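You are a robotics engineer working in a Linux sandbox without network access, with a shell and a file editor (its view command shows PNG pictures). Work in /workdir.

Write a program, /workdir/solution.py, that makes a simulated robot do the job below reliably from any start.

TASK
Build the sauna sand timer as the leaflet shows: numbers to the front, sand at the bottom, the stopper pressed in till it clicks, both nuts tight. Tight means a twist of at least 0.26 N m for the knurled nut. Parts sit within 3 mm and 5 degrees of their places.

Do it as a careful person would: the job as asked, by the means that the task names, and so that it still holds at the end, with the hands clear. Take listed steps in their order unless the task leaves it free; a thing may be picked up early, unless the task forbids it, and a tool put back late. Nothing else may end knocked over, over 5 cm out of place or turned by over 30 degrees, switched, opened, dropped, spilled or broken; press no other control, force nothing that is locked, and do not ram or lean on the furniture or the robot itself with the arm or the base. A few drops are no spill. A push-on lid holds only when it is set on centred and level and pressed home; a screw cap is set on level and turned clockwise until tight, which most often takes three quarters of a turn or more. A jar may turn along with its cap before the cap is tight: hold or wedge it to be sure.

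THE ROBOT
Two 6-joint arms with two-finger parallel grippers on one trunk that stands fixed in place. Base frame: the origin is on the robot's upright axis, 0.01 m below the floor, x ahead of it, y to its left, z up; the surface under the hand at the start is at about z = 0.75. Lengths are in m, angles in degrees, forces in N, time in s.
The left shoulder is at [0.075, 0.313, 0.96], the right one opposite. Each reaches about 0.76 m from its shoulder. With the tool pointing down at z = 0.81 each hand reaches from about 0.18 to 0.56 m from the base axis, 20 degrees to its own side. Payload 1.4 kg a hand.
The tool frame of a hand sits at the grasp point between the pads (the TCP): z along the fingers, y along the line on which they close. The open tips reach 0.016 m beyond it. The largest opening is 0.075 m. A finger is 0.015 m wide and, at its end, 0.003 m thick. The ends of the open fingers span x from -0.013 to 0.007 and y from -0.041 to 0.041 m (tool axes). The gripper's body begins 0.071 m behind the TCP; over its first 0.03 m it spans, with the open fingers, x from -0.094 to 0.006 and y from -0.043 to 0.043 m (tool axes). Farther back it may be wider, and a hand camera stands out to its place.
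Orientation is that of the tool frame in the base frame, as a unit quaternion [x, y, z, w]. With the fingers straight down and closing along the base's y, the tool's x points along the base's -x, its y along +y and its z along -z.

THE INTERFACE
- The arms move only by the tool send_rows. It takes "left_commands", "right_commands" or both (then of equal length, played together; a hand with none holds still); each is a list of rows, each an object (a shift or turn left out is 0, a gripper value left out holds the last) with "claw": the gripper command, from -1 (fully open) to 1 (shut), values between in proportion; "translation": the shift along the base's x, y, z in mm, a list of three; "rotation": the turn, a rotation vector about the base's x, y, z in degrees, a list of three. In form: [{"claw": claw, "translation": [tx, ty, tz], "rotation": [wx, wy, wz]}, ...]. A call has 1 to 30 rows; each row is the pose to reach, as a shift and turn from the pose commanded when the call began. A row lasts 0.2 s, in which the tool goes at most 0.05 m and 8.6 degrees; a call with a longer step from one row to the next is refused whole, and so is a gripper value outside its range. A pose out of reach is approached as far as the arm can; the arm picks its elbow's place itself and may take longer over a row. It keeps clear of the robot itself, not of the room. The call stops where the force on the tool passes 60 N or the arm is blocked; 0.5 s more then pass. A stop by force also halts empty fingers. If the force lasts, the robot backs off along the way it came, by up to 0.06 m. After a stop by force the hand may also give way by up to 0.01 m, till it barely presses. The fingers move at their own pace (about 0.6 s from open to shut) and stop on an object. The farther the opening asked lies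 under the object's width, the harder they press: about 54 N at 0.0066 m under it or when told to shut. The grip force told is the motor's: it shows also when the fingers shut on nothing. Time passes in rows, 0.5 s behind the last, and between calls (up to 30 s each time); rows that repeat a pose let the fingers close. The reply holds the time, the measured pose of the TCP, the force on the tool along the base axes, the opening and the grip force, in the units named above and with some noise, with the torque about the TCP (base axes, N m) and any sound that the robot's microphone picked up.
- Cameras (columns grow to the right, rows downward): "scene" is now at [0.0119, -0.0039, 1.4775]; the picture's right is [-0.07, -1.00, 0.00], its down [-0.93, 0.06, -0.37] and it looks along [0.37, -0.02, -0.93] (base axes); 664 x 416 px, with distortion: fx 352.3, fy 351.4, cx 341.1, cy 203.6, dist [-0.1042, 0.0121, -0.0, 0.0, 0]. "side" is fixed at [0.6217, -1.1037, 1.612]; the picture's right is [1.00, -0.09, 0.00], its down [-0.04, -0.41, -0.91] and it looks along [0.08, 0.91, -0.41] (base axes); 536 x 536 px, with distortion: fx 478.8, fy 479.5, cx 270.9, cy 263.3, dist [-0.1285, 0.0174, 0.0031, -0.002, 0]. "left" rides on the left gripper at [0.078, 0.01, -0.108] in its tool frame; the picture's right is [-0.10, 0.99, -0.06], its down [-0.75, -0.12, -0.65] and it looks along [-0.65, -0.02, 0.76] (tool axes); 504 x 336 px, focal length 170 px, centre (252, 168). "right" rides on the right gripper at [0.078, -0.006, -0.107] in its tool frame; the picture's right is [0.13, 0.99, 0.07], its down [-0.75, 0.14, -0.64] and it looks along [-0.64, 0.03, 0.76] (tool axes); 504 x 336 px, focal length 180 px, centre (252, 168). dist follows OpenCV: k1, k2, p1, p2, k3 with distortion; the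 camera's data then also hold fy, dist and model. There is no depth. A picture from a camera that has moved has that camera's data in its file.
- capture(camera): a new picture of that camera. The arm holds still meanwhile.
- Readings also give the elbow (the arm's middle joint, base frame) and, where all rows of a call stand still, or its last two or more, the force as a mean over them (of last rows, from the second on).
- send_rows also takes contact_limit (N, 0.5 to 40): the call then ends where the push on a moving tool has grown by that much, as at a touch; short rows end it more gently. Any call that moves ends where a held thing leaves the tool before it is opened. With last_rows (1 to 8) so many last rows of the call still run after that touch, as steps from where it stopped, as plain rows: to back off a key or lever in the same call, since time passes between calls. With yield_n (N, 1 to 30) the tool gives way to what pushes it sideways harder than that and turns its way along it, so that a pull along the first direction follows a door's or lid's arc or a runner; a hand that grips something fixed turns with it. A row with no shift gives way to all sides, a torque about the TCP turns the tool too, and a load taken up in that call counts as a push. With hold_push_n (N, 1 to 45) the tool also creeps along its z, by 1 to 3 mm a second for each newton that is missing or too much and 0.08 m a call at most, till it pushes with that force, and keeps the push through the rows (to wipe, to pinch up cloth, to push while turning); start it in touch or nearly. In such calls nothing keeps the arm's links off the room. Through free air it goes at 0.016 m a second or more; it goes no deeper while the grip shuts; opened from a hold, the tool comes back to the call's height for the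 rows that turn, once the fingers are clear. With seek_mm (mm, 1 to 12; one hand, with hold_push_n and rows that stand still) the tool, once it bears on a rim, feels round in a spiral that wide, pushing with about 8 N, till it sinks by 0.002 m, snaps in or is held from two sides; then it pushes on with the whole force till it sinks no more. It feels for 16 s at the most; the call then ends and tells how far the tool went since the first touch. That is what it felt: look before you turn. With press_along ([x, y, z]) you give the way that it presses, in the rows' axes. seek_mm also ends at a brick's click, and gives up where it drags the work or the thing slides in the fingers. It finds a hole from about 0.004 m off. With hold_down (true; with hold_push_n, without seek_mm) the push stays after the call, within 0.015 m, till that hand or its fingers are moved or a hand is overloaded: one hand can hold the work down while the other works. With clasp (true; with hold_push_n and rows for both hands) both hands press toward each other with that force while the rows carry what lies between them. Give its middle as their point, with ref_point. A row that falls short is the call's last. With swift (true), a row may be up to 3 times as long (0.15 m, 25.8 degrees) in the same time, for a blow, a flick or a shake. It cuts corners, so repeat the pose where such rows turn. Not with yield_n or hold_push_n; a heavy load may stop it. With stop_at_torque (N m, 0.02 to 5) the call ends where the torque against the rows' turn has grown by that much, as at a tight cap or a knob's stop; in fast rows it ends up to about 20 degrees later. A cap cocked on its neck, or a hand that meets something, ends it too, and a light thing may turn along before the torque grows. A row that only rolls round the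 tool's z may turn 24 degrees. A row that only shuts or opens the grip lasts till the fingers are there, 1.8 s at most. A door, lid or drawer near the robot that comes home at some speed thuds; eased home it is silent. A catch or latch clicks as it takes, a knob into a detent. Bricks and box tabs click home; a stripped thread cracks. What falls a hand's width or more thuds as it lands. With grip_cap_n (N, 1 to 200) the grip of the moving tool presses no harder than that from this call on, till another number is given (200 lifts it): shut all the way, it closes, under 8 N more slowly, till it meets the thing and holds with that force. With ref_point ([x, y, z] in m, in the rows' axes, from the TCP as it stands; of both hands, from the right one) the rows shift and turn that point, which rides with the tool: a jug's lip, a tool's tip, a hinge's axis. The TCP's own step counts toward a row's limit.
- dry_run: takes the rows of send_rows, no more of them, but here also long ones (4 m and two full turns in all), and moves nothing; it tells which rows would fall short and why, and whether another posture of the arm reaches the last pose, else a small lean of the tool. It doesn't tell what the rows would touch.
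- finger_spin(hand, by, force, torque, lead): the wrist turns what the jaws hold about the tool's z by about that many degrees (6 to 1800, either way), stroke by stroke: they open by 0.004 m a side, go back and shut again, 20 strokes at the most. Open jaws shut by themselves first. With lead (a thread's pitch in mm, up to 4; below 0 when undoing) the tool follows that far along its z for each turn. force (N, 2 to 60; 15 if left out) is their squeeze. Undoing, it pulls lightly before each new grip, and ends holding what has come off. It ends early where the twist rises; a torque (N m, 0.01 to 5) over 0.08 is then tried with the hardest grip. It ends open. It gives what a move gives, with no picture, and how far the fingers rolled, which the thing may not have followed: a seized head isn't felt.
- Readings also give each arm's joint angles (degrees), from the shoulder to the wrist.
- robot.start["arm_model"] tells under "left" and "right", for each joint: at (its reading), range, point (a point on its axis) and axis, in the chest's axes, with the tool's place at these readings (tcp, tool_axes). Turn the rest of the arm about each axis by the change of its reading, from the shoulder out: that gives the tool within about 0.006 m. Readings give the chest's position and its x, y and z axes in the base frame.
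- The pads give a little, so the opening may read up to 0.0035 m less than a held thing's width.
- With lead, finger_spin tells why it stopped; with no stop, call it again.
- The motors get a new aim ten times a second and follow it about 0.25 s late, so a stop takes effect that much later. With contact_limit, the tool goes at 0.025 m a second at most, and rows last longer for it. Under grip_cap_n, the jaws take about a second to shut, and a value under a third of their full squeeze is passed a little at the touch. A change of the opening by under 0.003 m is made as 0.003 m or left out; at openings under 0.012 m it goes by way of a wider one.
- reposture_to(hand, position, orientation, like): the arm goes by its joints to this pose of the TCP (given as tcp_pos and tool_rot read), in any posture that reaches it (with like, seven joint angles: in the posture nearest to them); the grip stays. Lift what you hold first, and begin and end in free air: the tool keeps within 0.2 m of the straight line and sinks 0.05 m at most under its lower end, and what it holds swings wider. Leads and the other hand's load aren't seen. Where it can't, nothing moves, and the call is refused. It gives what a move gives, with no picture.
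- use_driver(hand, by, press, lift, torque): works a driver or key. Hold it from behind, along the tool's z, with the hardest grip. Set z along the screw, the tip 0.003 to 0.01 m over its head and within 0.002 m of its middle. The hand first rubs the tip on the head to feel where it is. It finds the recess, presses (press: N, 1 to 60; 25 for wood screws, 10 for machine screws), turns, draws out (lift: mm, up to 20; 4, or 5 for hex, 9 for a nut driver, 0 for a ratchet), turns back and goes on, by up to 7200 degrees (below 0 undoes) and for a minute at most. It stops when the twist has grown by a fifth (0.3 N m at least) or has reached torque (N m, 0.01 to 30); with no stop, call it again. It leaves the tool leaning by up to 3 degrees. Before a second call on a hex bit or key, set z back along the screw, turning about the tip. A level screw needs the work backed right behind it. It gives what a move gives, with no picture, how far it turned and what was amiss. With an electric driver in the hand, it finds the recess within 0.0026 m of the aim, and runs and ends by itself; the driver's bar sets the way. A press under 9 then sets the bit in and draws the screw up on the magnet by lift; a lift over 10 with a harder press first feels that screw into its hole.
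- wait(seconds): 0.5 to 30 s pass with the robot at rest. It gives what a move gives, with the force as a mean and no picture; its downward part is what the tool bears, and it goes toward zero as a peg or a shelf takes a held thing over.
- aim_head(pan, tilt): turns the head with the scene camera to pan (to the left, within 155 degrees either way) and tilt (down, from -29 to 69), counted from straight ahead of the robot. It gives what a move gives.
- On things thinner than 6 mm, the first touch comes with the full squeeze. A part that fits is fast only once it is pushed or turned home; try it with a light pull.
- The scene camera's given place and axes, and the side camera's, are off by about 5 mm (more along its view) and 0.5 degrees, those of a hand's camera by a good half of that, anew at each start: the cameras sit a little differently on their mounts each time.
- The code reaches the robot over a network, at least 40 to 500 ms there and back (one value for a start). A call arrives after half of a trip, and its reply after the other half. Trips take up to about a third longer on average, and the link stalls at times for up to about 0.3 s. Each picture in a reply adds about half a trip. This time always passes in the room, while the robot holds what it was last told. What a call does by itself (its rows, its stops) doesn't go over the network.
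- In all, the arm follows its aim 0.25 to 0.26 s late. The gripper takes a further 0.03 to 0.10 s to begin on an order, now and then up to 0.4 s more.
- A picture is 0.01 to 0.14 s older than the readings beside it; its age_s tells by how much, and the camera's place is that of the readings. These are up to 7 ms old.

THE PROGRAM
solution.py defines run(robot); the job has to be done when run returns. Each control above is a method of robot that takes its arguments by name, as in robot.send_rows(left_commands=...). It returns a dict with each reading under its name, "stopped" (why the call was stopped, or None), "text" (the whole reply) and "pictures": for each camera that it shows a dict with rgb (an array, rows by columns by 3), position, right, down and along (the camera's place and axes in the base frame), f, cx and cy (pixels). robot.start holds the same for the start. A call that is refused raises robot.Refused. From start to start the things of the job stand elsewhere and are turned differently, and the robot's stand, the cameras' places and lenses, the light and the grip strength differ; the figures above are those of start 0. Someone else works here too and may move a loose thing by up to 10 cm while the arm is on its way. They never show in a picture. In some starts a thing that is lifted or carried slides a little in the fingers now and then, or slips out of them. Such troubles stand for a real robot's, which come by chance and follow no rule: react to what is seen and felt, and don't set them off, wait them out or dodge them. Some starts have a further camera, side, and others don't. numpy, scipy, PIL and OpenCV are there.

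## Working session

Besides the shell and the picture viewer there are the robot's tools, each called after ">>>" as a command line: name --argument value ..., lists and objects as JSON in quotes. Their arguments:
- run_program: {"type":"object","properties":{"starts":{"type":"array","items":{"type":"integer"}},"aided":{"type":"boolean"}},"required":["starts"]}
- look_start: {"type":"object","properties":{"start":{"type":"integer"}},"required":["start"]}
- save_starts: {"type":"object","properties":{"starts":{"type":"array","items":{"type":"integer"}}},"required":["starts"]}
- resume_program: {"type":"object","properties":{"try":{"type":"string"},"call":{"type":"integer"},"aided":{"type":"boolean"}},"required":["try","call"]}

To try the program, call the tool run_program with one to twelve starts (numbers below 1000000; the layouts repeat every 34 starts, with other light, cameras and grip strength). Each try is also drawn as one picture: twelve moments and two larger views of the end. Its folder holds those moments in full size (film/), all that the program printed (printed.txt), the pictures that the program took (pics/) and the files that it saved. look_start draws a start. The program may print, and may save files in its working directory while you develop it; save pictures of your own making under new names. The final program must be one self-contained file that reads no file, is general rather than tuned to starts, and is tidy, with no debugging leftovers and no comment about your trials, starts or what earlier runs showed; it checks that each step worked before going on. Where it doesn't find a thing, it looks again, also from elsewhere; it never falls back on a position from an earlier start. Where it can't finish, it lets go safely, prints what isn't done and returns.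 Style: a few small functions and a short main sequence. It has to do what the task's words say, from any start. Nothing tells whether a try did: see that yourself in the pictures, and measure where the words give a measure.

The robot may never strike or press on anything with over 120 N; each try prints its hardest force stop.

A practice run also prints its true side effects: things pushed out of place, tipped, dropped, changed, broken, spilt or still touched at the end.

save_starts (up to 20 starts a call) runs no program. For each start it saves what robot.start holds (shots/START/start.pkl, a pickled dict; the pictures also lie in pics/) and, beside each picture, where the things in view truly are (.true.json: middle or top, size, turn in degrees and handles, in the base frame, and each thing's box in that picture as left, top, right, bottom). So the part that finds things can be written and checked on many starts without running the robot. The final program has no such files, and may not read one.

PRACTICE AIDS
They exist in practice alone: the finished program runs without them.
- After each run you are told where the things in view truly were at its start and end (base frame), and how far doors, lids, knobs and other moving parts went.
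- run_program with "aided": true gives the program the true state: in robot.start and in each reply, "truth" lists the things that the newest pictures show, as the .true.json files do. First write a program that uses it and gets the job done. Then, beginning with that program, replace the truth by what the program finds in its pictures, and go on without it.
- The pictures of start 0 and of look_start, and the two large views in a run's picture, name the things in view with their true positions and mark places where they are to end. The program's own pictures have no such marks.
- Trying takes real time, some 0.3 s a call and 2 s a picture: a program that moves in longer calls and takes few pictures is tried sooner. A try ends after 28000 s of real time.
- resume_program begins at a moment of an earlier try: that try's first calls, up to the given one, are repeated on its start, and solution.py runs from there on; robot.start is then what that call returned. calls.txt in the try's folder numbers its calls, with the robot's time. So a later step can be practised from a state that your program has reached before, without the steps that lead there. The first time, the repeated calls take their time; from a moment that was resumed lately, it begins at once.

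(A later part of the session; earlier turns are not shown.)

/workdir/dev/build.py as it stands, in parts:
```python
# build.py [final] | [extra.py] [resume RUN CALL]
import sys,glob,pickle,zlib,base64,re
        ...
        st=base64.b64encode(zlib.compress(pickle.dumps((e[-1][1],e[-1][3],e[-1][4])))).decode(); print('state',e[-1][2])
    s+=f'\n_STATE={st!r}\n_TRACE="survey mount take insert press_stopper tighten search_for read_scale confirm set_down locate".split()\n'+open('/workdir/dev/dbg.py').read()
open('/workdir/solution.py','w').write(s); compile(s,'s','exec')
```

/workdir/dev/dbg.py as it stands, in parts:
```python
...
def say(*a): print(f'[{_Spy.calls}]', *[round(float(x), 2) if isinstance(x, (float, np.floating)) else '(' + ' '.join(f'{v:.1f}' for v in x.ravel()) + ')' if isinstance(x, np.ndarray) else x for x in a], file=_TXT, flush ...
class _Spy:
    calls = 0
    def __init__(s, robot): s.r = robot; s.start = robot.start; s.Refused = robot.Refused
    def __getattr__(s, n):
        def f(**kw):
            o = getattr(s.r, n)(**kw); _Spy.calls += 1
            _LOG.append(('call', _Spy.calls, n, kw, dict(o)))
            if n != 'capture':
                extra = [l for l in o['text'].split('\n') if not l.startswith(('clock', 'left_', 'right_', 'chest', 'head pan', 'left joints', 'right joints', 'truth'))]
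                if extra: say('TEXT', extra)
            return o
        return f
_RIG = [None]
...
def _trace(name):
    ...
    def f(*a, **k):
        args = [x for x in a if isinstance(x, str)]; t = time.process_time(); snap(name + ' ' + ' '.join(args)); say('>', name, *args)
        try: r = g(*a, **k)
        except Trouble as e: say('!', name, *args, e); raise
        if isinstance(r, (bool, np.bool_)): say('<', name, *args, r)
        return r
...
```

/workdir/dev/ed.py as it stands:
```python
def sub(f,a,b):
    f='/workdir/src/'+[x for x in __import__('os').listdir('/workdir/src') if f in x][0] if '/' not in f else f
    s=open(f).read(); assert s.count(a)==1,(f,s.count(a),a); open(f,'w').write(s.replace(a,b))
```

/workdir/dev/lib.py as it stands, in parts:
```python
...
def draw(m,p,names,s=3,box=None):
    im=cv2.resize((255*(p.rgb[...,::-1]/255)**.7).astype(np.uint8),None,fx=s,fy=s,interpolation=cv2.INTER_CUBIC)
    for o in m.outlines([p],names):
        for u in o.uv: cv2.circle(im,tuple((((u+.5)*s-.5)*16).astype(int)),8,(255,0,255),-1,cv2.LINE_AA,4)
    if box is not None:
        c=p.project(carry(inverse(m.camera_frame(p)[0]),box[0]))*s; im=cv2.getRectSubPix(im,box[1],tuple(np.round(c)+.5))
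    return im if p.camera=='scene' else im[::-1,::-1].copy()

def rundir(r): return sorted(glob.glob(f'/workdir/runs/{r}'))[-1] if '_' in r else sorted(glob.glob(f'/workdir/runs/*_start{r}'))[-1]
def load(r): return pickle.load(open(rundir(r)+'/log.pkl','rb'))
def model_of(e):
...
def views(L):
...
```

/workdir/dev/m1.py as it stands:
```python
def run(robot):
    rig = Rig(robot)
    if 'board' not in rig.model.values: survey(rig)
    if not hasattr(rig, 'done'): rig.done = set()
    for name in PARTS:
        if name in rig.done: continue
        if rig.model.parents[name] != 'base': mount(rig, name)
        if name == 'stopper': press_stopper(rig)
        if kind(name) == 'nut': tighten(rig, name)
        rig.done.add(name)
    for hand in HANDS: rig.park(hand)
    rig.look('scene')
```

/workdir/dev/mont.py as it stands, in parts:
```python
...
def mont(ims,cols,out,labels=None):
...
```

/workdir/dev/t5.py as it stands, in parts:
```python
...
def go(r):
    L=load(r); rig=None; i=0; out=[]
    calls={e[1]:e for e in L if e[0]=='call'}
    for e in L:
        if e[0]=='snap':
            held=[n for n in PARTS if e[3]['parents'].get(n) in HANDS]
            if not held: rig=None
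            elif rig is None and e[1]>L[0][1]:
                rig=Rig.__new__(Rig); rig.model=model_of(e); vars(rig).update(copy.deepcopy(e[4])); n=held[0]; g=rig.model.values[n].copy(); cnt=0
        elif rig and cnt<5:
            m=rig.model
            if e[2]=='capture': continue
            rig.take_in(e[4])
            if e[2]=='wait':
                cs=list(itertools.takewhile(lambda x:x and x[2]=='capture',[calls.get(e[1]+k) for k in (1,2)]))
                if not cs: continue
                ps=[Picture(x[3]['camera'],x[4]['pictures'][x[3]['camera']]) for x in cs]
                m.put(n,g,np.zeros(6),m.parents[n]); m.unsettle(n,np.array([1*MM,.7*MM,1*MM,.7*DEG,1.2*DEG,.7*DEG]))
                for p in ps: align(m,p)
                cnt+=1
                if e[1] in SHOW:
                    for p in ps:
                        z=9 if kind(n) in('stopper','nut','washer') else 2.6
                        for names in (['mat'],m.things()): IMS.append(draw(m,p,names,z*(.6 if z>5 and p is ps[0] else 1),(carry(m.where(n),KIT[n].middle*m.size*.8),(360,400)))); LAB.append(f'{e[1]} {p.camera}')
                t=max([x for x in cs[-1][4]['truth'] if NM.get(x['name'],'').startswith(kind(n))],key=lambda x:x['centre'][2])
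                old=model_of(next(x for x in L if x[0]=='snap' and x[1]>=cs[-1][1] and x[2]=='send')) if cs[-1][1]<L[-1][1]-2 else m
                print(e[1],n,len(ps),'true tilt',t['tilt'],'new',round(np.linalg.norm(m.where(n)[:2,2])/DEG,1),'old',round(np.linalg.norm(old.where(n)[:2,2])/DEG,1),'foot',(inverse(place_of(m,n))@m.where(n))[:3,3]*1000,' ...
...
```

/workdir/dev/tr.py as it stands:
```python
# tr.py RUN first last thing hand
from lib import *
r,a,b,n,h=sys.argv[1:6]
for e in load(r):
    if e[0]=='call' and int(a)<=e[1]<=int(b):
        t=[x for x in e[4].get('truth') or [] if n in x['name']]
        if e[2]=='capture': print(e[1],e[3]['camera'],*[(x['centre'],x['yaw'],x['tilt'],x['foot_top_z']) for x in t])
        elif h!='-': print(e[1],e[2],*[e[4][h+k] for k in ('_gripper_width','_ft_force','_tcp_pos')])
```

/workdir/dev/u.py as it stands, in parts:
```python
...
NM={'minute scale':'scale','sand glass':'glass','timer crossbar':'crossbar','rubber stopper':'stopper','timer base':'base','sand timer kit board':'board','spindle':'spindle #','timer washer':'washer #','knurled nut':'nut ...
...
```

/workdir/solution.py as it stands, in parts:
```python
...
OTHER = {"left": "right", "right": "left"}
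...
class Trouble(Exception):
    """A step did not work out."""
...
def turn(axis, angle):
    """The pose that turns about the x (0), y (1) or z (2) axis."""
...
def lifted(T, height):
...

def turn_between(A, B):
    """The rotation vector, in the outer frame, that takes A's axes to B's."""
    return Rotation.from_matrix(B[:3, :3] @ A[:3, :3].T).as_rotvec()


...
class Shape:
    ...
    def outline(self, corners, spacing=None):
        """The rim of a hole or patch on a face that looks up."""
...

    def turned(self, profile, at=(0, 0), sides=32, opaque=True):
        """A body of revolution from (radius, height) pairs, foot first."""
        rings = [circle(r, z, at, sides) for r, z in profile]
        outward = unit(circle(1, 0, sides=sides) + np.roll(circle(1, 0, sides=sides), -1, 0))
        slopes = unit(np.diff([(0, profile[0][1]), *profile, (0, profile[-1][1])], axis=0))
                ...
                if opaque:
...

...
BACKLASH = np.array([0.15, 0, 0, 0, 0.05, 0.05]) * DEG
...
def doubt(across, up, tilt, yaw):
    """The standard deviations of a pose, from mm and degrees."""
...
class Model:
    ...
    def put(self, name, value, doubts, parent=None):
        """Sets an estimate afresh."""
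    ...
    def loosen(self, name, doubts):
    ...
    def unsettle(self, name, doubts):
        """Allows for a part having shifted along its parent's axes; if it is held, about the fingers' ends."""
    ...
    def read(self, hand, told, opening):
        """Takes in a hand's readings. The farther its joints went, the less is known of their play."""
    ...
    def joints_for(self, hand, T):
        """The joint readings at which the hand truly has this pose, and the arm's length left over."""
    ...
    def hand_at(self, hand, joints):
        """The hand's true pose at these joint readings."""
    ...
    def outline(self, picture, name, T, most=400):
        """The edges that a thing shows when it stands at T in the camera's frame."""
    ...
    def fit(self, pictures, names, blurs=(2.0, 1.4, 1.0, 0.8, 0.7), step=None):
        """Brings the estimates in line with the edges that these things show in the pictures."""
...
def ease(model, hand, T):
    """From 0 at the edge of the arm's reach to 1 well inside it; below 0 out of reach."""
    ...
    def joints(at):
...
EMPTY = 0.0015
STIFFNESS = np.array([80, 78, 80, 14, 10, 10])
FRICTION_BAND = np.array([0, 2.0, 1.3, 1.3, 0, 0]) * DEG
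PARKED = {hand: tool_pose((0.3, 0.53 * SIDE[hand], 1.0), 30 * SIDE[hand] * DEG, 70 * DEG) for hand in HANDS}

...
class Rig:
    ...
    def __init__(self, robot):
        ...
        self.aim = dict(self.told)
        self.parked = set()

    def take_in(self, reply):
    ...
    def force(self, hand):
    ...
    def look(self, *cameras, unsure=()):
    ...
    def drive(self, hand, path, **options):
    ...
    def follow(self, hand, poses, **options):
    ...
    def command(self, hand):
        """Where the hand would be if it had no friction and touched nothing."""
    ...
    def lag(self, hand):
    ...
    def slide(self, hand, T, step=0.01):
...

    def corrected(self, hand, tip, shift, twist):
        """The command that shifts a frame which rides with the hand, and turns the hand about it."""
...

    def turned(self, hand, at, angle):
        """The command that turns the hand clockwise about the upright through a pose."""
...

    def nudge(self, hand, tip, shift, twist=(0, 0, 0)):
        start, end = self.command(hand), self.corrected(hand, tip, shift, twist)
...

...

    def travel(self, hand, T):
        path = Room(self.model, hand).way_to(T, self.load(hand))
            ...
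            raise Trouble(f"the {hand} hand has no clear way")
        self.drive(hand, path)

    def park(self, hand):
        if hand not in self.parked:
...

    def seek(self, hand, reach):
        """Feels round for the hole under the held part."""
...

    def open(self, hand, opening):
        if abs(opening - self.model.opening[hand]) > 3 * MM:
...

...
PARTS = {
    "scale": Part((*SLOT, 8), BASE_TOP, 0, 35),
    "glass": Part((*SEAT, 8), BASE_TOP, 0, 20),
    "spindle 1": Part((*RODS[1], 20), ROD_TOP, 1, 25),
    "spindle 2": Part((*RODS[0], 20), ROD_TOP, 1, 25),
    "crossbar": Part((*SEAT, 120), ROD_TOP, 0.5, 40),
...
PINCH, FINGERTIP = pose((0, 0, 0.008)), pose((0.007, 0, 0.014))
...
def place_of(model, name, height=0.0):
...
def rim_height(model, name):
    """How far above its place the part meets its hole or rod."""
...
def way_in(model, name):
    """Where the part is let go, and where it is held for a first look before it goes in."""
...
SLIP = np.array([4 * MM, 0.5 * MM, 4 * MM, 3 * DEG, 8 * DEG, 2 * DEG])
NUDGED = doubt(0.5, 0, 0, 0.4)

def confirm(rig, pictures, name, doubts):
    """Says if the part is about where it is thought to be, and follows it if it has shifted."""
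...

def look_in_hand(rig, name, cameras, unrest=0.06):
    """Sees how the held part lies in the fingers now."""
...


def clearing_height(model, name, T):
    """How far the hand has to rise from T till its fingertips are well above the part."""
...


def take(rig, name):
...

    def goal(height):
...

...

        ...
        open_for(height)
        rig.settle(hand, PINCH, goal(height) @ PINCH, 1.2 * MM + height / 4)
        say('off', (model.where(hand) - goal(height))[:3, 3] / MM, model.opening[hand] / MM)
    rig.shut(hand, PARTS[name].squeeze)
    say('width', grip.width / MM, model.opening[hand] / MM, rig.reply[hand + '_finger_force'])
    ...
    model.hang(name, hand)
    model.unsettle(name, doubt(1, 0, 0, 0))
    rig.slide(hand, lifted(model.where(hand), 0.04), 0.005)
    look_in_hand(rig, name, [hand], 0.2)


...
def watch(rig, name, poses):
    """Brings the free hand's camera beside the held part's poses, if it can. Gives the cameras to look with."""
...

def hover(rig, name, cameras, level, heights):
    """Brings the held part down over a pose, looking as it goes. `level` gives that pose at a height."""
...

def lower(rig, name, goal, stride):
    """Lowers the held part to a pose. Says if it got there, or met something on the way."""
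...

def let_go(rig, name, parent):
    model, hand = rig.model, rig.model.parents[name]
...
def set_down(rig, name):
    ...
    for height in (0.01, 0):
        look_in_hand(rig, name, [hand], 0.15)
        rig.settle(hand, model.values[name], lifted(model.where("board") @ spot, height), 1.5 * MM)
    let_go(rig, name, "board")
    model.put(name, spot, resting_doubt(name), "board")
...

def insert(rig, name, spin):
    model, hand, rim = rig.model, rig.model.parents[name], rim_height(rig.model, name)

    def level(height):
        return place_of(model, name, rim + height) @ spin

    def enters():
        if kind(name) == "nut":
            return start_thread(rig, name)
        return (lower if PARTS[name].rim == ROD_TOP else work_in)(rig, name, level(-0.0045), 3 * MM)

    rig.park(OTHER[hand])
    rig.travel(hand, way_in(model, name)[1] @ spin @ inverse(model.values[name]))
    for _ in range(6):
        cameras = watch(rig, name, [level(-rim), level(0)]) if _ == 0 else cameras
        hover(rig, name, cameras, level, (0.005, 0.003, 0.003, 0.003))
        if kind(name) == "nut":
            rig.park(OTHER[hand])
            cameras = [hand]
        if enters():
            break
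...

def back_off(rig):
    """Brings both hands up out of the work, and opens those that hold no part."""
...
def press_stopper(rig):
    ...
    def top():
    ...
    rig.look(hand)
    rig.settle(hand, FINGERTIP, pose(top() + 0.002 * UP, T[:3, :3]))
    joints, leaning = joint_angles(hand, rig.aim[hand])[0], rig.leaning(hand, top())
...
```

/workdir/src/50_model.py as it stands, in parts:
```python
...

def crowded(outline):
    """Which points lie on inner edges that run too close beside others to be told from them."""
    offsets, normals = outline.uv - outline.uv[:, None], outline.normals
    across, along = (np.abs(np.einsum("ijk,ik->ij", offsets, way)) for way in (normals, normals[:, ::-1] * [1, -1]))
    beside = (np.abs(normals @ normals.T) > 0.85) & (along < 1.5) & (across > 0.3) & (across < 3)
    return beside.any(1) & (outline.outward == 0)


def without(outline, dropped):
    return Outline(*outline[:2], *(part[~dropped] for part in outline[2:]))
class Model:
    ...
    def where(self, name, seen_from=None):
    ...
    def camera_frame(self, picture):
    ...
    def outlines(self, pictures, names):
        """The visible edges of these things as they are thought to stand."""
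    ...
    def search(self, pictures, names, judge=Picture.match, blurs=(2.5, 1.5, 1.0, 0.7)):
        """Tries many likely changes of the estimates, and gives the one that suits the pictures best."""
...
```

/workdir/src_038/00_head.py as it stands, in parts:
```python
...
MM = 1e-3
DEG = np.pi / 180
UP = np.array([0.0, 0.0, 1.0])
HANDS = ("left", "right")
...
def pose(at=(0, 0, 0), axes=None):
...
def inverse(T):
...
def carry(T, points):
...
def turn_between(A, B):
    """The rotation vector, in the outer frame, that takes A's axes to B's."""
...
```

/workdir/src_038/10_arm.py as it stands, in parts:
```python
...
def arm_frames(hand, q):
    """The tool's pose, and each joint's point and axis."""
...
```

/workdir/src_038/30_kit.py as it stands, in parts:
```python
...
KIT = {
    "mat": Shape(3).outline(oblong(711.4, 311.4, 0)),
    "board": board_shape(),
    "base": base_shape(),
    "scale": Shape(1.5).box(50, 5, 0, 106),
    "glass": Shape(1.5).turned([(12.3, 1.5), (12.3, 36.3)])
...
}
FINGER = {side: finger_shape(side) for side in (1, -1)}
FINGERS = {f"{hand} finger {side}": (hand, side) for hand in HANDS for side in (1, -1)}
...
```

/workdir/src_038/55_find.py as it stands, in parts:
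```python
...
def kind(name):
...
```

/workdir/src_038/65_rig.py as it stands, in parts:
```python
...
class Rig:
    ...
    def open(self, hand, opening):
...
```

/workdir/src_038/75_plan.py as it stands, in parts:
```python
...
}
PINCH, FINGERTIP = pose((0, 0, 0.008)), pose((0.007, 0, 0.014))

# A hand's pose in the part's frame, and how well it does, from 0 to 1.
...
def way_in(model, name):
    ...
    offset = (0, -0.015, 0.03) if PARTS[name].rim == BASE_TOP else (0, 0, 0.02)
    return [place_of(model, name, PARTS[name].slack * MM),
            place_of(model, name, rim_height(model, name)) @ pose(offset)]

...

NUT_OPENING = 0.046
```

View /workdir/pics/b.png

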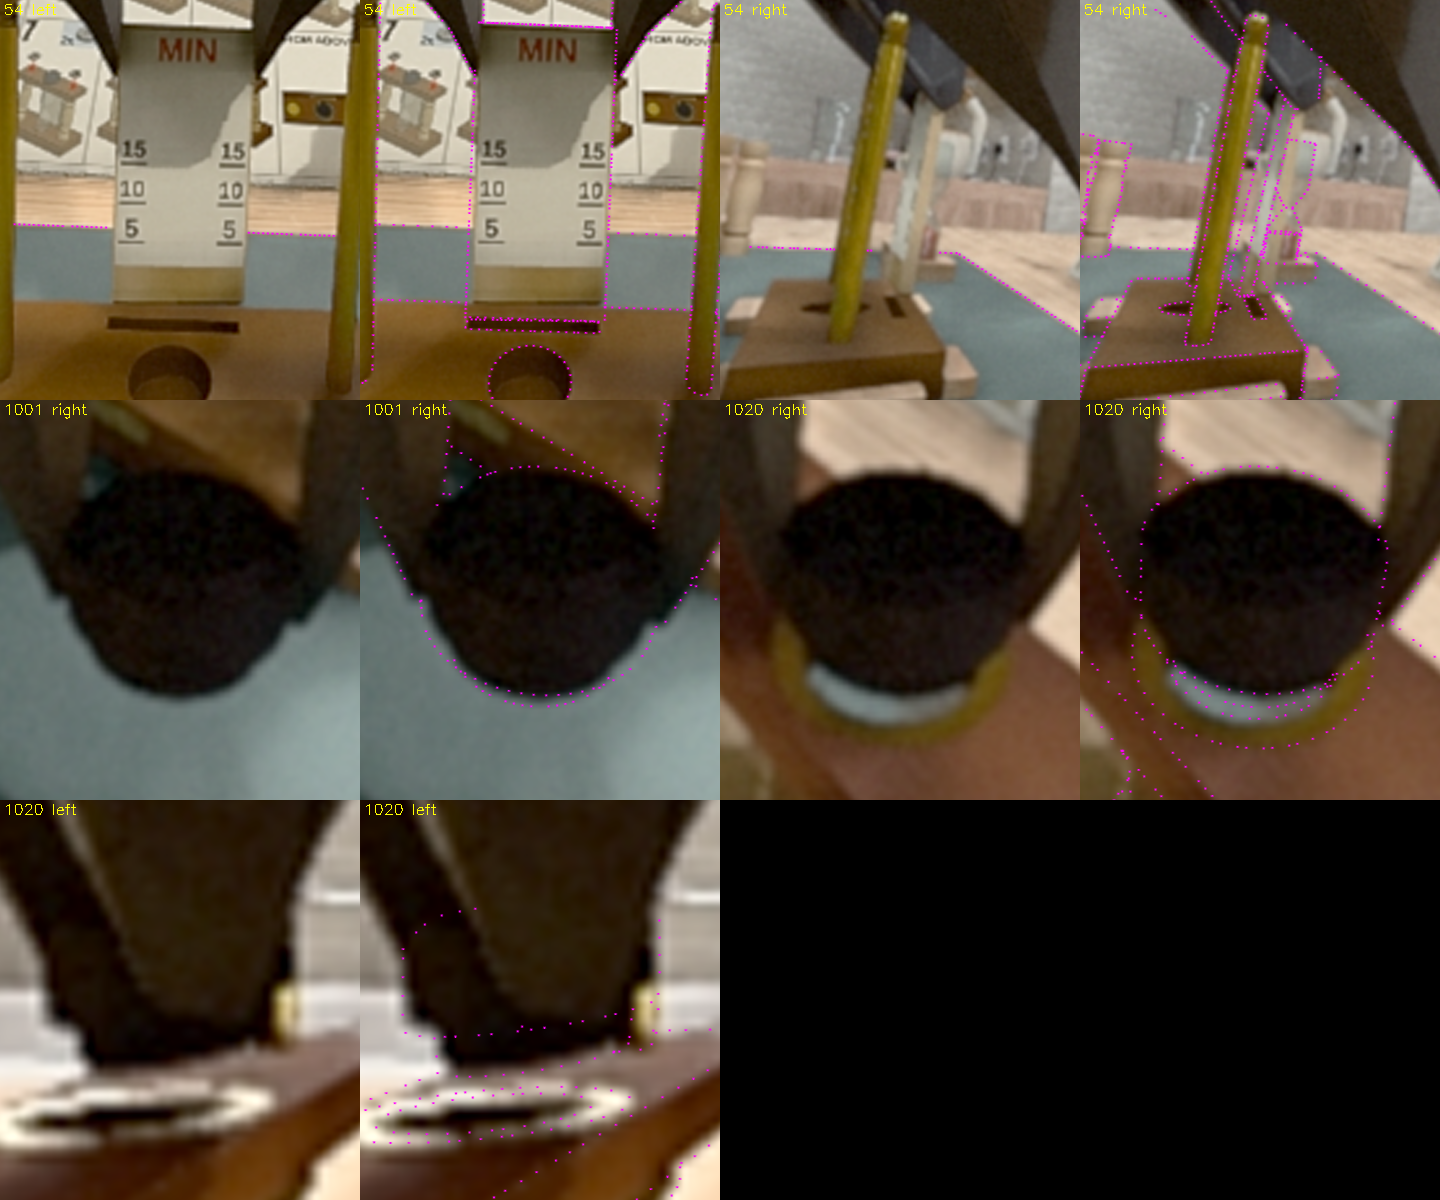

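```bash
cd /workdir/dev; export OMP_NUM_THREADS=1 OPENBLAS_NUM_THREADS=1; cat > t6.py <<'E'
from lib import *
np.set_printoptions(precision=1,suppress=True,linewidth=200)
n=sys.argv[1]; ims=[];lab=[]
for r in ('a_28','b_28','a_1'):
    last=None
    for c,pic,s,tr in views(load(r)):
        if not s: continue
        m=model_of(s)
        if m.parents.get(n) not in('board','base'): continue
        p=pic(); T=inverse(m.camera_frame(p)[0])@m.where(n); eye=inverse(T)[:3,3]
        if np.linalg.norm(eye)>float(sys.argv[2]) or not m.outlines([p],[n]) or (last is not None and np.linalg.norm(eye-last)<0.02): continue
        last=eye; z=np.linalg.norm(eye)*42*T[2,3]/np.linalg.norm(eye)
        print(r,c,eye*1000,[(x['size'],x['tilt'],x['foot_top_z']) for x in tr if NM.get(x['name'],'').startswith(kind(n))],m.size)
        for names in (['mat'],[n]): ims.append(draw(m,p,names,z,(carry(m.where(n),KIT[n].middle*m.size),(360,330)))); lab.append(f'{r} {c}')
mont(ims[:12],4,'/workdir/pics/b.png',lab)
E
sed -i 's/astype(int)),8,(255,0,255)/astype(int)),8 if s<4 else 20,(255,0,255)/' lib.py; python t6.py stopper 0.23
```

```text
a_28 107 [114.1 -67.1  79.1] [([0.033, 0.033, 0.022], 0, [0.756, 0.778])] 0.9549389783224087
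a_28 175 [-174.8  -25.5  144. ] [([0.033, 0.033, 0.022], 0, [0.756, 0.778])] 0.9548258563232342
a_28 176 [114.3 -67.2  79. ] [([0.033, 0.033, 0.022], 0, [0.756, 0.778])] 0.9548258563232342
b_28 987 [ 82.3 -71.  132.2] [([0.033, 0.033, 0.022], 0, [0.756, 0.778])] 0.9526623858697553
b_28 993 [ 79.9 -77.8  98.4] [([0.033, 0.033, 0.022], 0, [0.756, 0.778])] 0.9529293503754833
b_28 1034 [ 70.3 -66.3 113.1] [([0.033, 0.033, 0.022], 8, [0.882, 0.908])] 0.9532244089091326
b_28 1039 [ 76.5 -74.3 156.1] [([0.033, 0.033, 0.022], 37, [0.873, 0.91])] 0.9532914611937017
b_28 1046 [ 70.  -70.8 130.1] [([0.033, 0.033, 0.022], 37, [0.873, 0.91])] 0.9533720616298201
a_1 161 [ 58.5 -50.7  82.1] [([0.033, 0.033, 0.023], 0, [0.742, 0.765])] 0.9754373661818775
```

View /workdir/pics/b.png

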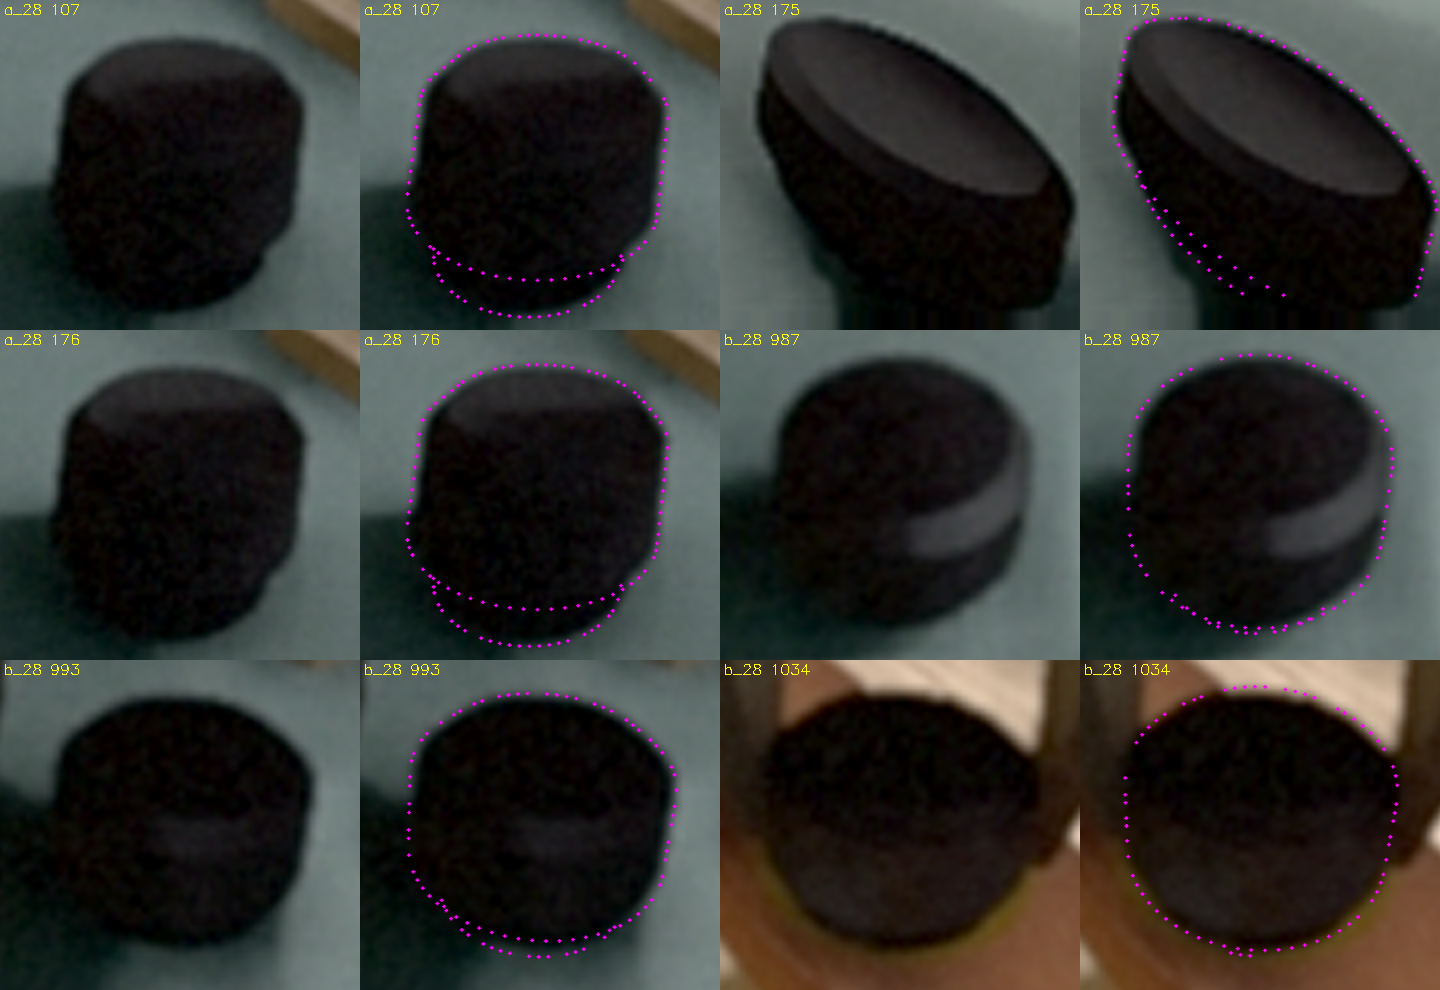

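```bash
cd /workdir/dev; export OMP_NUM_THREADS=1 OPENBLAS_NUM_THREADS=1; sed -i "s/                for p in ps: align(m,p)/                for p in ps: align(m,p); V and print('     ',p.camera,(m.values[n]-g)[:3,3]*1000,turn_between(g,m.values[n])\/DEG,m.values[m.parents[n]+' play']\/DEG, carry(m.where(n,'base'),KIT[n].middle*m.size)*1000)/; s/^SHOW=/V=os.environ.get('V');SHOW=/" t5.py; V=1 python t5.py b_28 | tail -14; python tr.py b_28 990 1040 stopper right | awk 'NR%1==0' | cut -c1-110 | grep -v -E "^10(0[3-6]|1[0-3]|1[7-9]|2[34])"; python tr.py b_28 1034 1034 crossbar -;  sed -n '/> take stopper/,/> press/p' ../runs/038_start28/log.txt | grep -v -e settle -e confirm | cut -c1-150
```

```text
      right [-1.1 -0.2  1.8] [-0.  -5.4  0. ] [-0.1  0.  -0.2 -0.  -0.1 -0. ] [101.2 -98.2  49.1]
1001 stopper 1 true tilt 1 new 4.2 old 5.7 foot [100.7 -94.7 -82.9] old [100.5 -94.5 -82.9]
      right [-0.1 -0.1  1.3] [-0.  -2.9 -0. ] [-0.   0.2  0.1 -0.2 -0.2 -0. ] [  5.4  -0.  155.9]
      left [ 0.2 -0.1  0.6] [-0.3 -2.9  0. ] [-0.   0.2  0.1 -0.2 -0.2 -0. ] [  5.9  -0.4 156.6]
1007 stopper 2 true tilt 8 new 5.1 old 0.5 foot [ 6.5  1.7 24.7] old [ 3.1  5.3 20.6]
      right [-0.2 -0.2  1.4] [ 0.2 -3.4 -0.1] [-0.   0.2  0.  -0.2 -0.1 -0.1] [  3.1  -4.4 151.3]
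      left [ 0.1 -0.2  0.7] [ 0.1 -3.4 -0. ] [-0.   0.2  0.  -0.2 -0.1 -0.1] [  3.5  -4.7 152. ]
1014 stopper 2 true tilt 8 new 4.9 old 1.4 foot [ 4.2 -2.5 20. ] old [ 0.6  1.3 16.2]
      right [-0.4 -0.2  1.5] [ 0.2 -4.2 -0. ] [-0.   0.2 -0.  -0.1  0.  -0.1] [  2.9  -5.3 145.8]
      left [ 0.1 -0.2  0.8] [-0.1 -3.4  0.1] [-0.   0.2 -0.  -0.1  0.  -0.1] [  3.3  -5.6 146.4]
1020 stopper 2 true tilt 8 new 4.9 old 2.1 foot [ 3.9 -3.5 14.5] old [ 0.2  0.4 10.7]
      right [0.9 0.1 0.6] [ 0.1 -0.9 -0. ] [-0.   0.2  0.  -0.1  0.  -0.1] [  3.6  -6.7 144.8]
      left [0.9 0.1 0.6] [-0.2 -0.9  0.1] [-0.   0.2  0.  -0.1  0.  -0.1] [  3.6  -6.6 144.9]
1025 stopper 2 true tilt 8 new 7.7 old 2.5 foot [ 4.6 -4.8 13. ] old [ 0.7 -0.2  9.5]
990 send_rows 0.0483 [-0.3, -0.7, 0.5] [0.3551, -0.1063, 0.7903]
991 send_rows 0.0483 [0.4, 0.0, 1.0] [0.3544, -0.1066, 0.7885]
992 wait 0.0483 [0.8, -0.3, -0.2] [0.3544, -0.1066, 0.7885]
993 right ([0.354, -0.109, 0.767], 134.0, 0, [0.756, 0.778])
994 send_rows 0.0563 [-1.1, 0.2, -0.1] [0.3541, -0.1068, 0.7878]
995 send_rows 0.0563 [0.8, 0.3, 1.1] [0.3556, -0.1062, 0.7848]
996 send_rows 0.0563 [-0.3, 0.1, 1.1] [0.3556, -0.1063, 0.782]
997 send_rows 0.0563 [0.1, 0.4, 1.3] [0.3549, -0.1068, 0.7814]
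998 send_rows 0.0563 [0.7, -0.6, 1.5] [0.3549, -0.1062, 0.7792]
999 send_rows 0.03 [0.0, 0.0, -0.2] [0.3552, -0.1061, 0.7789]
1000 send_rows 0.03 [1.3, 0.5, -0.9] [0.3543, -0.1102, 0.8184]
1001 wait 0.03 [0.4, 0.5, -0.4] [0.3542, -0.1102, 0.8184]
1002 right ([0.352, -0.112, 0.805], 134.0, 1, [0.794, 0.817])
1007 wait 0.0315 [1.5, 1.3, 0.9] [0.457, -0.017, 0.9276]
1008 right ([0.455, -0.02, 0.913], 133.0, 8, [0.9, 0.926])
1009 left ([0.455, -0.02, 0.913], 133.0, 8, [0.9, 0.926])
1014 wait 0.0315 [2.5, 1.4, 0.0] [0.4526, -0.0143, 0.923]
1015 right ([0.451, -0.018, 0.908], 133.0, 8, [0.895, 0.921])
1016 left ([0.451, -0.018, 0.908], 133.0, 8, [0.895, 0.921])
1020 wait 0.0315 [1.7, 1.2, -0.1] [0.4515, -0.014, 0.9173]
1021 right ([0.45, -0.018, 0.903], 134.0, 8, [0.889, 0.916])
1022 left ([0.45, -0.018, 0.903], 134.0, 8, [0.889, 0.916])
1025 wait 0.0315 [2.2, 1.4, 0.0] [0.4513, -0.014, 0.9159]
1026 right ([0.449, -0.018, 0.901], 134.0, 8, [0.888, 0.914])
1027 left ([0.449, -0.018, 0.901], 134.0, 8, [0.888, 0.914])
1028 send_rows 0.0315 [0.9, 1.0, 0.4] [0.4509, -0.0139, 0.9143]
1029 send_rows 0.0315 [1.7, 0.9, 0.5] [0.4507, -0.0138, 0.9096]
1030 send_rows 0.0315 [1.0, 0.6, 1.0] [0.4508, -0.0136, 0.9094]
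1031 send_rows 0.0315 [1.4, 1.0, 1.4] [0.4509, -0.0136, 0.9093]
1032 send_rows 0.0315 [2.1, 1.1, 3.4] [0.4509, -0.0136, 0.9092]
1033 wait 0.0315 [2.8, 1.4, 1.7] [0.451, -0.0136, 0.9092]
1034 right ([0.449, -0.018, 0.895], 134.0, 8, [0.882, 0.908])
1035 left ([0.449, -0.018, 0.895], 134.0, 8, [0.882, 0.908])
1036 send_rows 0.0475 [1.0, 1.6, 1.7] [0.4507, -0.0131, 0.909]
1037 send_rows 0.0475 [-3.0, -2.4, -2.5] [0.4522, -0.0157, 0.9568]
1038 wait 0.0475 [-2.4, -1.8, -1.0] [0.4523, -0.0159, 0.957]
1039 right ([0.453, -0.014, 0.892], 133.0, 37, [0.873, 0.91])
1040 left ([0.453, -0.014, 0.892], 133.0, 37, [0.873, 0.91])
1034 right ([0.453, -0.014, 0.877], -92.0, 0, [0.87, 0.884])
[983] > take stopper
[983] grip stopper right 1.0 1.0 32.38 66.0
[987] sight stopper 0.75 0.75 24.89 24.6
[991] off (-1.3 -0.7 -0.2) 48.3
[993] sight stopper 0.71 0.72 27.45 27.5
[998] off (0.2 -0.1 -1.0) 56.3
[999] width 32.38 30.0 21.3
[1002] sight stopper 0.64 0.72 19.37 20.98
[1002] spin 0.54
[1002] > insert stopper
[1004] view 3.03
[1009] sight stopper 0.48 0.53 28.57 30.71
[1016] sight stopper 0.49 0.48 28.83 27.47
[1016] held (3.1 0.1 28.4) (0.6 1.3 9.5) (0.3 -1.4 -0.2)
[1022] sight stopper 0.56 0.54 32.83 31.78
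[1022] held (2.9 0.1 28.6) (0.2 0.4 4.0) (1.0 -1.9 -0.1)
[1027] sight stopper 0.57 0.56 33.23 31.95
[1027] held (2.9 0.0 28.3) (0.7 -0.2 2.8) (1.1 -2.3 -0.2)
[1027]    lower (0.3 0.7 -7.3) -1.38 (2.2 1.4 0.0)
[1028]    lower (0.5 0.8 -6.0) 0.03 (0.9 1.0 0.4)
[1029]    lower (0.8 0.8 -1.4) -1.67 (1.7 0.9 0.5)
[1030]    lower (0.8 0.4 -1.3) 0.14 (1.0 0.6 1.0)
[1031]    lower (0.7 0.3 -1.3) 2.03 (1.4 1.0 1.4)
[1032] STUCK (0.2 -0.6 1.4) (2.1 1.1 3.4)
[1035] sight stopper 0.57 0.59 29.61 30.77
[1035]    lower (0.0 -0.0 -0.9) 3.9 (2.8 1.4 1.7)
[1040] sight stopper 0.51 0.53 17.73 27.0
[1040] placed False (-0.3 -2.8 126.5) (-0.5 0.5) base (0.0 32.2 -0.0)
[1040] > press_stopper
```

```bash
cd /workdir/dev; export OMP_NUM_THREADS=1 OPENBLAS_NUM_THREADS=1; cat > t7.py <<'E'
from lib import *
import re,ast
np.set_printoptions(precision=2,suppress=True,linewidth=200)
for r in sys.argv[1:]:
    R={}
    for l in open(rundir(r)+'/log.txt'):
        w=l.split()
        if w[1] in HANDS: h=w[1]; q=np.array(re.search(r'\((.*?)\)',l)[1].split(),float)*DEG
        elif w[1] not in('==','cpu','TEXT'):
            e=np.array(ast.literal_eval(l[l.rindex('['):]))*DEG
            A,B=arm_frames(h,q),arm_frames(h,q+e); tip=inverse(A[0])@pose(A[0][:3,3]-.08*UP); out=np.cross(A[2][1],UP); M=np.array([out,np.cross(UP,out),UP])
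            R.setdefault((h,w[1]),[]).append(np.r_[M@((B[0]-A[0])@tip)[:3,3]/MM,M@turn_between(A[0],B[0])/DEG])
    for k,v in R.items(): print(r,k,np.mean(v[1:],0),np.std(v[1:],0))
E
python t7.py 039_start28 039_start1
```

```text
039_start28 ('right', 'none') [ 0.11  1.24  3.72  0.27  0.01 -0.13] [0.59 1.01 1.03 0.15 0.16 0.07]
039_start28 ('right', 'all') [ 0.04  0.54  2.15 -0.13  0.04 -0.53] [0.34 0.32 1.93 0.11 0.17 0.2 ]
039_start28 ('right', 'wrist') [-0.   -0.89  1.64 -0.31  0.15 -0.36] [0.55 0.48 1.84 0.1  0.21 0.07]
039_start28 ('left', 'none') [-1.33 -0.23 -1.63 -0.12  0.81  0.03] [0.5  0.69 0.47 0.05 0.08 0.1 ]
039_start28 ('left', 'all') [-1.06 -0.14 -1.79  0.24  0.78  0.21] [0.63 0.32 0.47 0.06 0.13 0.11]
039_start28 ('left', 'wrist') [-1.24  0.75 -1.65  0.28  0.82  0.1 ] [0.59 0.52 0.54 0.12 0.09 0.08]
039_start1 ('right', 'none') [-0.9   1.28  2.35 -0.03  0.25  0.17] [0.43 0.63 1.63 0.05 0.21 0.06]
039_start1 ('right', 'all') [-0.44  0.48  3.61 -0.15  0.08 -0.38] [0.42 0.25 1.38 0.1  0.19 0.12]
039_start1 ('right', 'wrist') [-0.79 -1.08  2.5  -0.52  0.18 -0.3 ] [0.51 0.35 1.52 0.11 0.23 0.09]
039_start1 ('left', 'none') [-1.22  0.44 -2.12 -0.02  0.77 -0.1 ] [0.31 0.85 0.67 0.08 0.11 0.06]
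039_start1 ('left', 'all') [-1.   -0.04 -1.92  0.32  0.85  0.33] [0.32 0.27 0.72 0.1  0.12 0.12]
039_start1 ('left', 'wrist') [-1.27  1.35 -2.45  0.39  0.87  0.12] [0.34 0.64 0.64 0.11 0.12 0.06]
```

```bash
cd /workdir/dev; export OMP_NUM_THREADS=1 OPENBLAS_NUM_THREADS=1; cat >> ed.py <<'E'
def redef(f,start,end,new):
    "replaces from the text `start` up to (not including) the text `end`"
    f='/workdir/src/'+[x for x in __import__('os').listdir('/workdir/src') if f in x][0]
    s=open(f).read(); assert s.count(start)==1,(f,s.count(start),start); i=s.index(start); j=s.index(end,i+1) if end else len(s); open(f,'w').write(s[:i]+new+s[j:])
E
python - <<'E'
from ed import *
redef('model','def crowded','def without','''def crowded(outline):
    """Which points lie on inner edges that run too close beside others to be told from them."""
    offsets, normals = outline.uv - outline.uv[:, None], outline.normals
    across, along = (np.einsum("ijk,ik->ij", offsets, way) for way in (normals, normals[:, ::-1] * [1, -1]))
    across = np.where(outline.outward[:, None], across * outline.outward[:, None], np.abs(across))
    return ((np.abs(normals @ normals.T) > 0.85) & (np.abs(along) < 1.5) & (across > 0.3) & (across < 3)).any(1)


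''')
sub('head','''def turn_between(A, B):''','''def to_step(T):
    return np.append(T[:3, 3], Rotation.from_matrix(T[:3, :3]).as_rotvec())


def turn_between(A, B):''')
sub('rig','''FRICTION_BAND = np.array([0, 2.0, 1.3, 1.3, 0, 0]) * DEG
''','''FRICTION = np.array([0.22, 0.7, 0.62, 0.7, 0.45, 0.4]) * DEG
SWERVE = np.array([-0.7, -0.3, 0, 0, -1.5, -1.5]) * DEG
# Row by row: the share of a hop's height and of its swerve that is left.
HOP = ((1, 1), (1, 1), (1, 0.55), (0.95, 0.22), (0.7, 0.05), (0.47, 0), (0.3, 0), (0.16, 0), (0.06, 0), (0, 0), (0, 0))
HOP_HEIGHT = 0.012
''')
sub('rig','''        self.parked = set()
''','''        self.parked, self.trim, self.grasp = set(), dict.fromkeys(HANDS, 0), None
''')
redef('rig','    def corrected(','    def turned(','')
redef('rig','    def nudge(','    def travel(','''    def nudge(self, hand, shift):
        start, shares = self.command(hand), np.linspace(0, 1, 2 + int(np.sqrt(np.linalg.norm(shift) / (0.7 * MM))))
        self.follow(hand, [pose(shift * np.sin(share * np.pi / 2)) @ start for share in shares[1:]])

    def hop(self, hand, T):
        """Comes down on a pose with each joint from a set side, so that friction stops it by a known amount short."""
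        model = self.model
        model.backlash[hand] = np.sign(SWERVE) * BACKLASH
        low, high = (model.joints_for(hand, lifted(T, height))[0] for height in (0, HOP_HEIGHT))
        friction = np.sign(high - low + SWERVE) * FRICTION
        end = low - friction + self.trim[hand]
        path = [end + height * (high - low) + swerve * (SWERVE + 2.3 * friction) for height, swerve in HOP]
        if model.where(hand)[2, 3] < T[2, 3] + HOP_HEIGHT / 2:
            path.insert(0, model.joints[hand] + (high - low) / 2 + friction)
        self.follow(hand, [model.hand_at(hand, joints) for joints in path])
        model.backlash[hand] = np.sign(SWERVE) * BACKLASH

    def settle(self, hand, tip, goal, within):
        """Brings a frame that rides with the hand to a pose in free air, and learns how far off the joints stop."""
        model, T = self.model, goal @ inverse(tip)
        for _ in range(6):
            self.hop(hand, T)
            gain = 0.6 if np.any(self.trim[hand]) else 0.9
            self.trim[hand] = self.trim[hand] + gain * (model.joints_for(hand, T)[0] - model.joints[hand])
            miss = (model.where(hand) @ tip - goal)[:3, 3]
            say('   settle', miss / MM, turn_between(T, model.where(hand)) / DEG, self.trim[hand] / DEG)
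            if np.abs(miss).max() < within:
                return
            if np.abs(self.trim[hand]).max() > 3 * DEG:
                break
        raise Trouble(f"the {hand} hand is held back")

''')
sub('rig','''        self.drive(hand, path)

    def park''','''        self.trim[hand] = 0
        self.drive(hand, path)

    def park''')
redef('rig','    def seek(','    def open(','')
redef('steps','def look_in_hand','def clearing_height','''def look_in_hand(rig, name, cameras):
    """Sees how the held part lies in the fingers. Pictures of it much alike must not add up, so each look starts afresh."""
    model, hand = rig.model, rig.model.parents[name]
    pictures = rig.look(*cameras, unsure=[name])
    if model.opening[hand] < EMPTY:
        raise Trouble(f"the {name} has slipped out")
    step = np.zeros(len(model.spread))
    step[model.slots[name]] = to_step(inverse(rig.grasp) @ model.values[name])
    model.put(name, rig.grasp, np.zeros(6), hand)
    model.unsettle(name, GRASP_DOUBT)
    model.fit(pictures, [name], step=step)
    confirm(rig, pictures, name, SLIP)
    say('held', (model.values[name] - rig.grasp)[:3, 3] / MM, turn_between(rig.grasp, model.values[name]) / DEG, 'at', (inverse(place_of(model, name)) @ model.where(name))[:3, 3] / MM)


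''')
sub('steps','''NUDGED =''','''GRASP_DOUBT = np.array([1 * MM, 0.7 * MM, 1 * MM, 0.7 * DEG, 1.0 * DEG, 0.7 * DEG])
DIP = 3 * MM
NUDGED =''')
sub('steps','''        rig.settle(hand, PINCH, goal(height) @ PINCH, 1.2 * MM + height / 4)
        say('off', (model.where(hand) - goal(height))[:3, 3] / MM, model.opening[hand] / MM)
''','''        rig.settle(hand, PINCH, goal(height) @ PINCH, 1.3 * MM + height / 2)
''')
sub('steps','''    model.unsettle(name, doubt(1, 0, 0, 0))
    rig.slide(hand, lifted(model.where(hand), 0.04), 0.005)
    look_in_hand(rig, name, [hand], 0.2)
''','''    rig.grasp = model.values[name]
    rig.slide(hand, lifted(model.where(hand), 0.04), 0.005)
    look_in_hand(rig, name, [hand])
''')
redef('steps','def hover','def let_go','''def lower(rig, name, goal):
    """Lowers the held part to a pose, in steps that grow. Says if it got there, or met something on the way."""
    model, hand, held_back, stride = rig.model, rig.model.parents[name], 0, 4 * MM
    while held_back < 3 * MM:
        miss = (goal - model.where(name))[:3, 3]
        say('   lower', miss / MM, rig.lag(hand) / MM, rig.force(hand))
        if miss[2] > -1.2 * MM:
            return True
        drop = min(stride, max(2 * MM, -miss[2]))
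        rig.nudge(hand, np.append(0.5 * miss[:2] * (drop > 10 * MM), -drop))
        sunk = (goal - model.where(name))[2, 3] - miss[2]
        held_back, stride = (0, min(3 * stride, 0.036)) if sunk > 0.6 * drop else (held_back + drop - sunk, 2 * MM)
    say('STUCK', (model.where(name) - goal)[:3, 3] / MM, rig.force(hand))
    return (model.where(name) - goal)[2, 3] < 2 * MM


def start_thread(rig, name):
    """Turns the held nut a little on its rod. Says if it then holds against a light pull."""
    model, hand = rig.model, rig.model.parents[name]
    turns = (rig.turned(hand, model.where(name), angle * DEG) for angle in range(4, 61, 4))
    rig.follow(hand, [rig.command(hand), *itertools.takewhile(lambda T: ease(model, hand, T) > 0, turns)])
    height = model.where(name)[2, 3]
    say('turned', (inverse(place_of(model, name)) @ model.where(name))[:3, 3] / MM, rig.force(hand))
    for rise in (0.012, 0.004, 0.004, 0.004):
        rig.nudge(hand, rise * UP)
        say('pull', (model.where(name)[2, 3] - height) / MM, rig.force(hand))
        if rig.force(hand)[2] < -4 or model.where(name)[2, 3] > height + 0.005:
            break
    return model.where(name)[2, 3] < height + 0.005


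def goes_in(rig, name, spin, offset):
    """Brings the held part down once, a little off its place. Says if it went all the way in."""
    model, hand, rim = rig.model, rig.model.parents[name], rim_height(rig.model, name)
    dip = 1.5 * MM if kind(name) == "nut" else DIP
    aim = pose(offset) @ place_of(model, name, rim - dip) @ spin
    rig.hop(hand, aim @ inverse(model.values[name]))
    say('tap', offset / MM, (model.where(name) - aim)[:3, 3] / MM + offset / MM, turn_between(aim, model.where(name)) / DEG, rig.force(hand))
    if kind(name) == "nut":
        return start_thread(rig, name)
    return ((model.where(name) - aim)[2, 3] < 0.65 * DIP
            and lower(rig, name, place_of(model, name, PARTS[name].slack * MM) @ spin))


def feel_in(rig, name, spin, cameras):
    """Looks at the held part just above its place, and tries spots ever farther round it till it goes in."""
    model, hand, rim = rig.model, rig.model.parents[name], rim_height(rig.model, name)
    angles = itertools.count(0, 137.5 * DEG)
    for spread in np.array([0.55, 0.55, 0.7, 0.85, 1.0]) * MM:
        for height in (0.009, 0.0035):
            rig.settle(hand, model.values[name], place_of(model, name, rim + height) @ spin, height / 2)
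            look_in_hand(rig, name, cameras)
        for count in range(6):
            if goes_in(rig, name, spin, spread * np.sqrt(count) * turn(2, next(angles))[:3, 0]):
                return
        model.loosen("base", NUDGED)
    raise Trouble(f"the {name} doesn't go in")


''')
sub('steps','''        look_in_hand(rig, name, [hand], 0.15)
        rig.settle(hand, model.values[name], lifted(model.where("board") @ spot, height), 1.5 * MM)
''','''        look_in_hand(rig, name, [hand])
        rig.settle(hand, model.values[name], lifted(model.where("board") @ spot, height), 2 * MM + height / 4)
''')
redef('steps','def insert','def back_off','''def insert(rig, name, spin):
    model, hand, rim = rig.model, rig.model.parents[name], rim_height(rig.model, name)
    rig.park(OTHER[hand])
    rig.travel(hand, way_in(model, name)[1] @ spin @ inverse(model.values[name]))
    cameras = watch(rig, name, [place_of(model, name, height) @ spin for height in (0, rim)])
    feel_in(rig, name, spin, cameras)
    if kind(name) == "nut":
        rig.nudge(hand, rig.lag(hand) * UP)
    if name == "scale":
        # Twisted a little, it bears on both walls of its slot, which keeps it upright.
        rig.follow(hand, [rig.turned(hand, model.where(name), angle * DEG) for angle in (1, 2, 3, 4)])
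    let_go(rig, name, "base")
    place = place_of(model, name, rim if kind(name) == "nut" else 0) @ spin
    model.put(name, inverse(model.where("base")) @ place, doubt(0.5, 1.5, 0.7, 0.3), "base")
    model.loosen("base", NUDGED)
    seen = confirm(rig, rig.look(*cameras), name, doubt(1, 5, 2, 1))
    say('placed', seen, model.values[name][:3, 3] / MM / model.size, model.values[name][:2, 2] / DEG, 'base', model.values['base'][:3, 3] / MM)


''')
sub('finish','''pose(top() + 0.002 * UP, T[:3, :3]))''','''pose(top() + 0.003 * UP, T[:3, :3]), 1.5 * MM)''')
# harness: cap, truth beside the pictures, smaller log
s=open('dbg.py').read()
s=s.replace("            o = getattr(s.r, n)(**kw); _Spy.calls += 1\n","""            if time.time() - _T0 > 60 * globals().get('MINUTES', 45) or _TROUBLES[0] > globals().get('TROUBLES', 2): raise RuntimeError('cap')
            o = getattr(s.r, n)(**kw); _Spy.calls += 1
            if n == 'capture' and o.get('truth'):
                for t in o['truth']:
                    if t['name'] == 'minute scale' and _RIG[0].model.parents.get('scale') == 'base' and _SC[-1] != (t['centre'], t['tilt']): _SC.append((t['centre'], t['tilt'])); say('TRUE scale', *_SC[-1])
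""").replace("class _Spy:","_T0 = time.time(); _TROUBLES = [0]; _SC = [0]\nclass _Spy:").replace("say('>', name, *args)","say('>', name, *args, *([f'{(time.time() - _T0) / 60:.1f} min'] if name in ('mount', 'tighten') else [])); _TROUBLES[0] += name == 'back_off'")
open('dbg.py','w').write(s)
s=open('build.py').read().replace('set_down locate','set_down locate back_off'); open('build.py','w').write(s)
E
cd ..; python dev/build.py dev/m1.py; python -m pyflakes solution.py 2>&1 | head
```

```text
python3.13: No module named pyflakes
```

```bash
cd /workdir/dev; python - <<'E'
from ed import *
sub('plan','''    return [place_of(model, name, PARTS[name].slack * MM),
''','''    return [place_of(model, name, PARTS[name].slack * MM) @ turn(2, -FIRST_TURN * (kind(name) == "nut")),
''')
sub('plan','''PINCH, FINGERTIP = pose((0, 0, 0.008)), pose((0.007, 0, 0.014))
''','''FIRST_TURN = 45 * DEG
NUT_OPENING = 0.046
''')
sub('plan','''NUT_OPENING = 0.046


''','') if 0 else None
s=open('../src/75_plan.py').read(); i=s.rindex('NUT_OPENING = 0.046'); open('../src/75_plan.py','w').write(s[:i])
sub('kit','''FINGER = {side''','''PINCH, FINGERTIP = pose((0, 0, 0.008)), pose((0.007, 0, 0.014))
FINGER = {side''')
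sub('steps','''[place_of(model, name, height) @ spin for height in (0, rim)])''','''[way_in(model, name)[0] @ spin, place_of(model, name, rim) @ spin])''')
sub('steps','''angle * DEG) for angle in range(4, 61, 4))''','''angle) for angle in np.linspace(0, FIRST_TURN, 11)[1:])''')
E
cd ..; (cat dev/m1.py; echo "MINUTES=38") > dev/m1c.py; python dev/build.py dev/m1c.py
```

```text
(no output)
```

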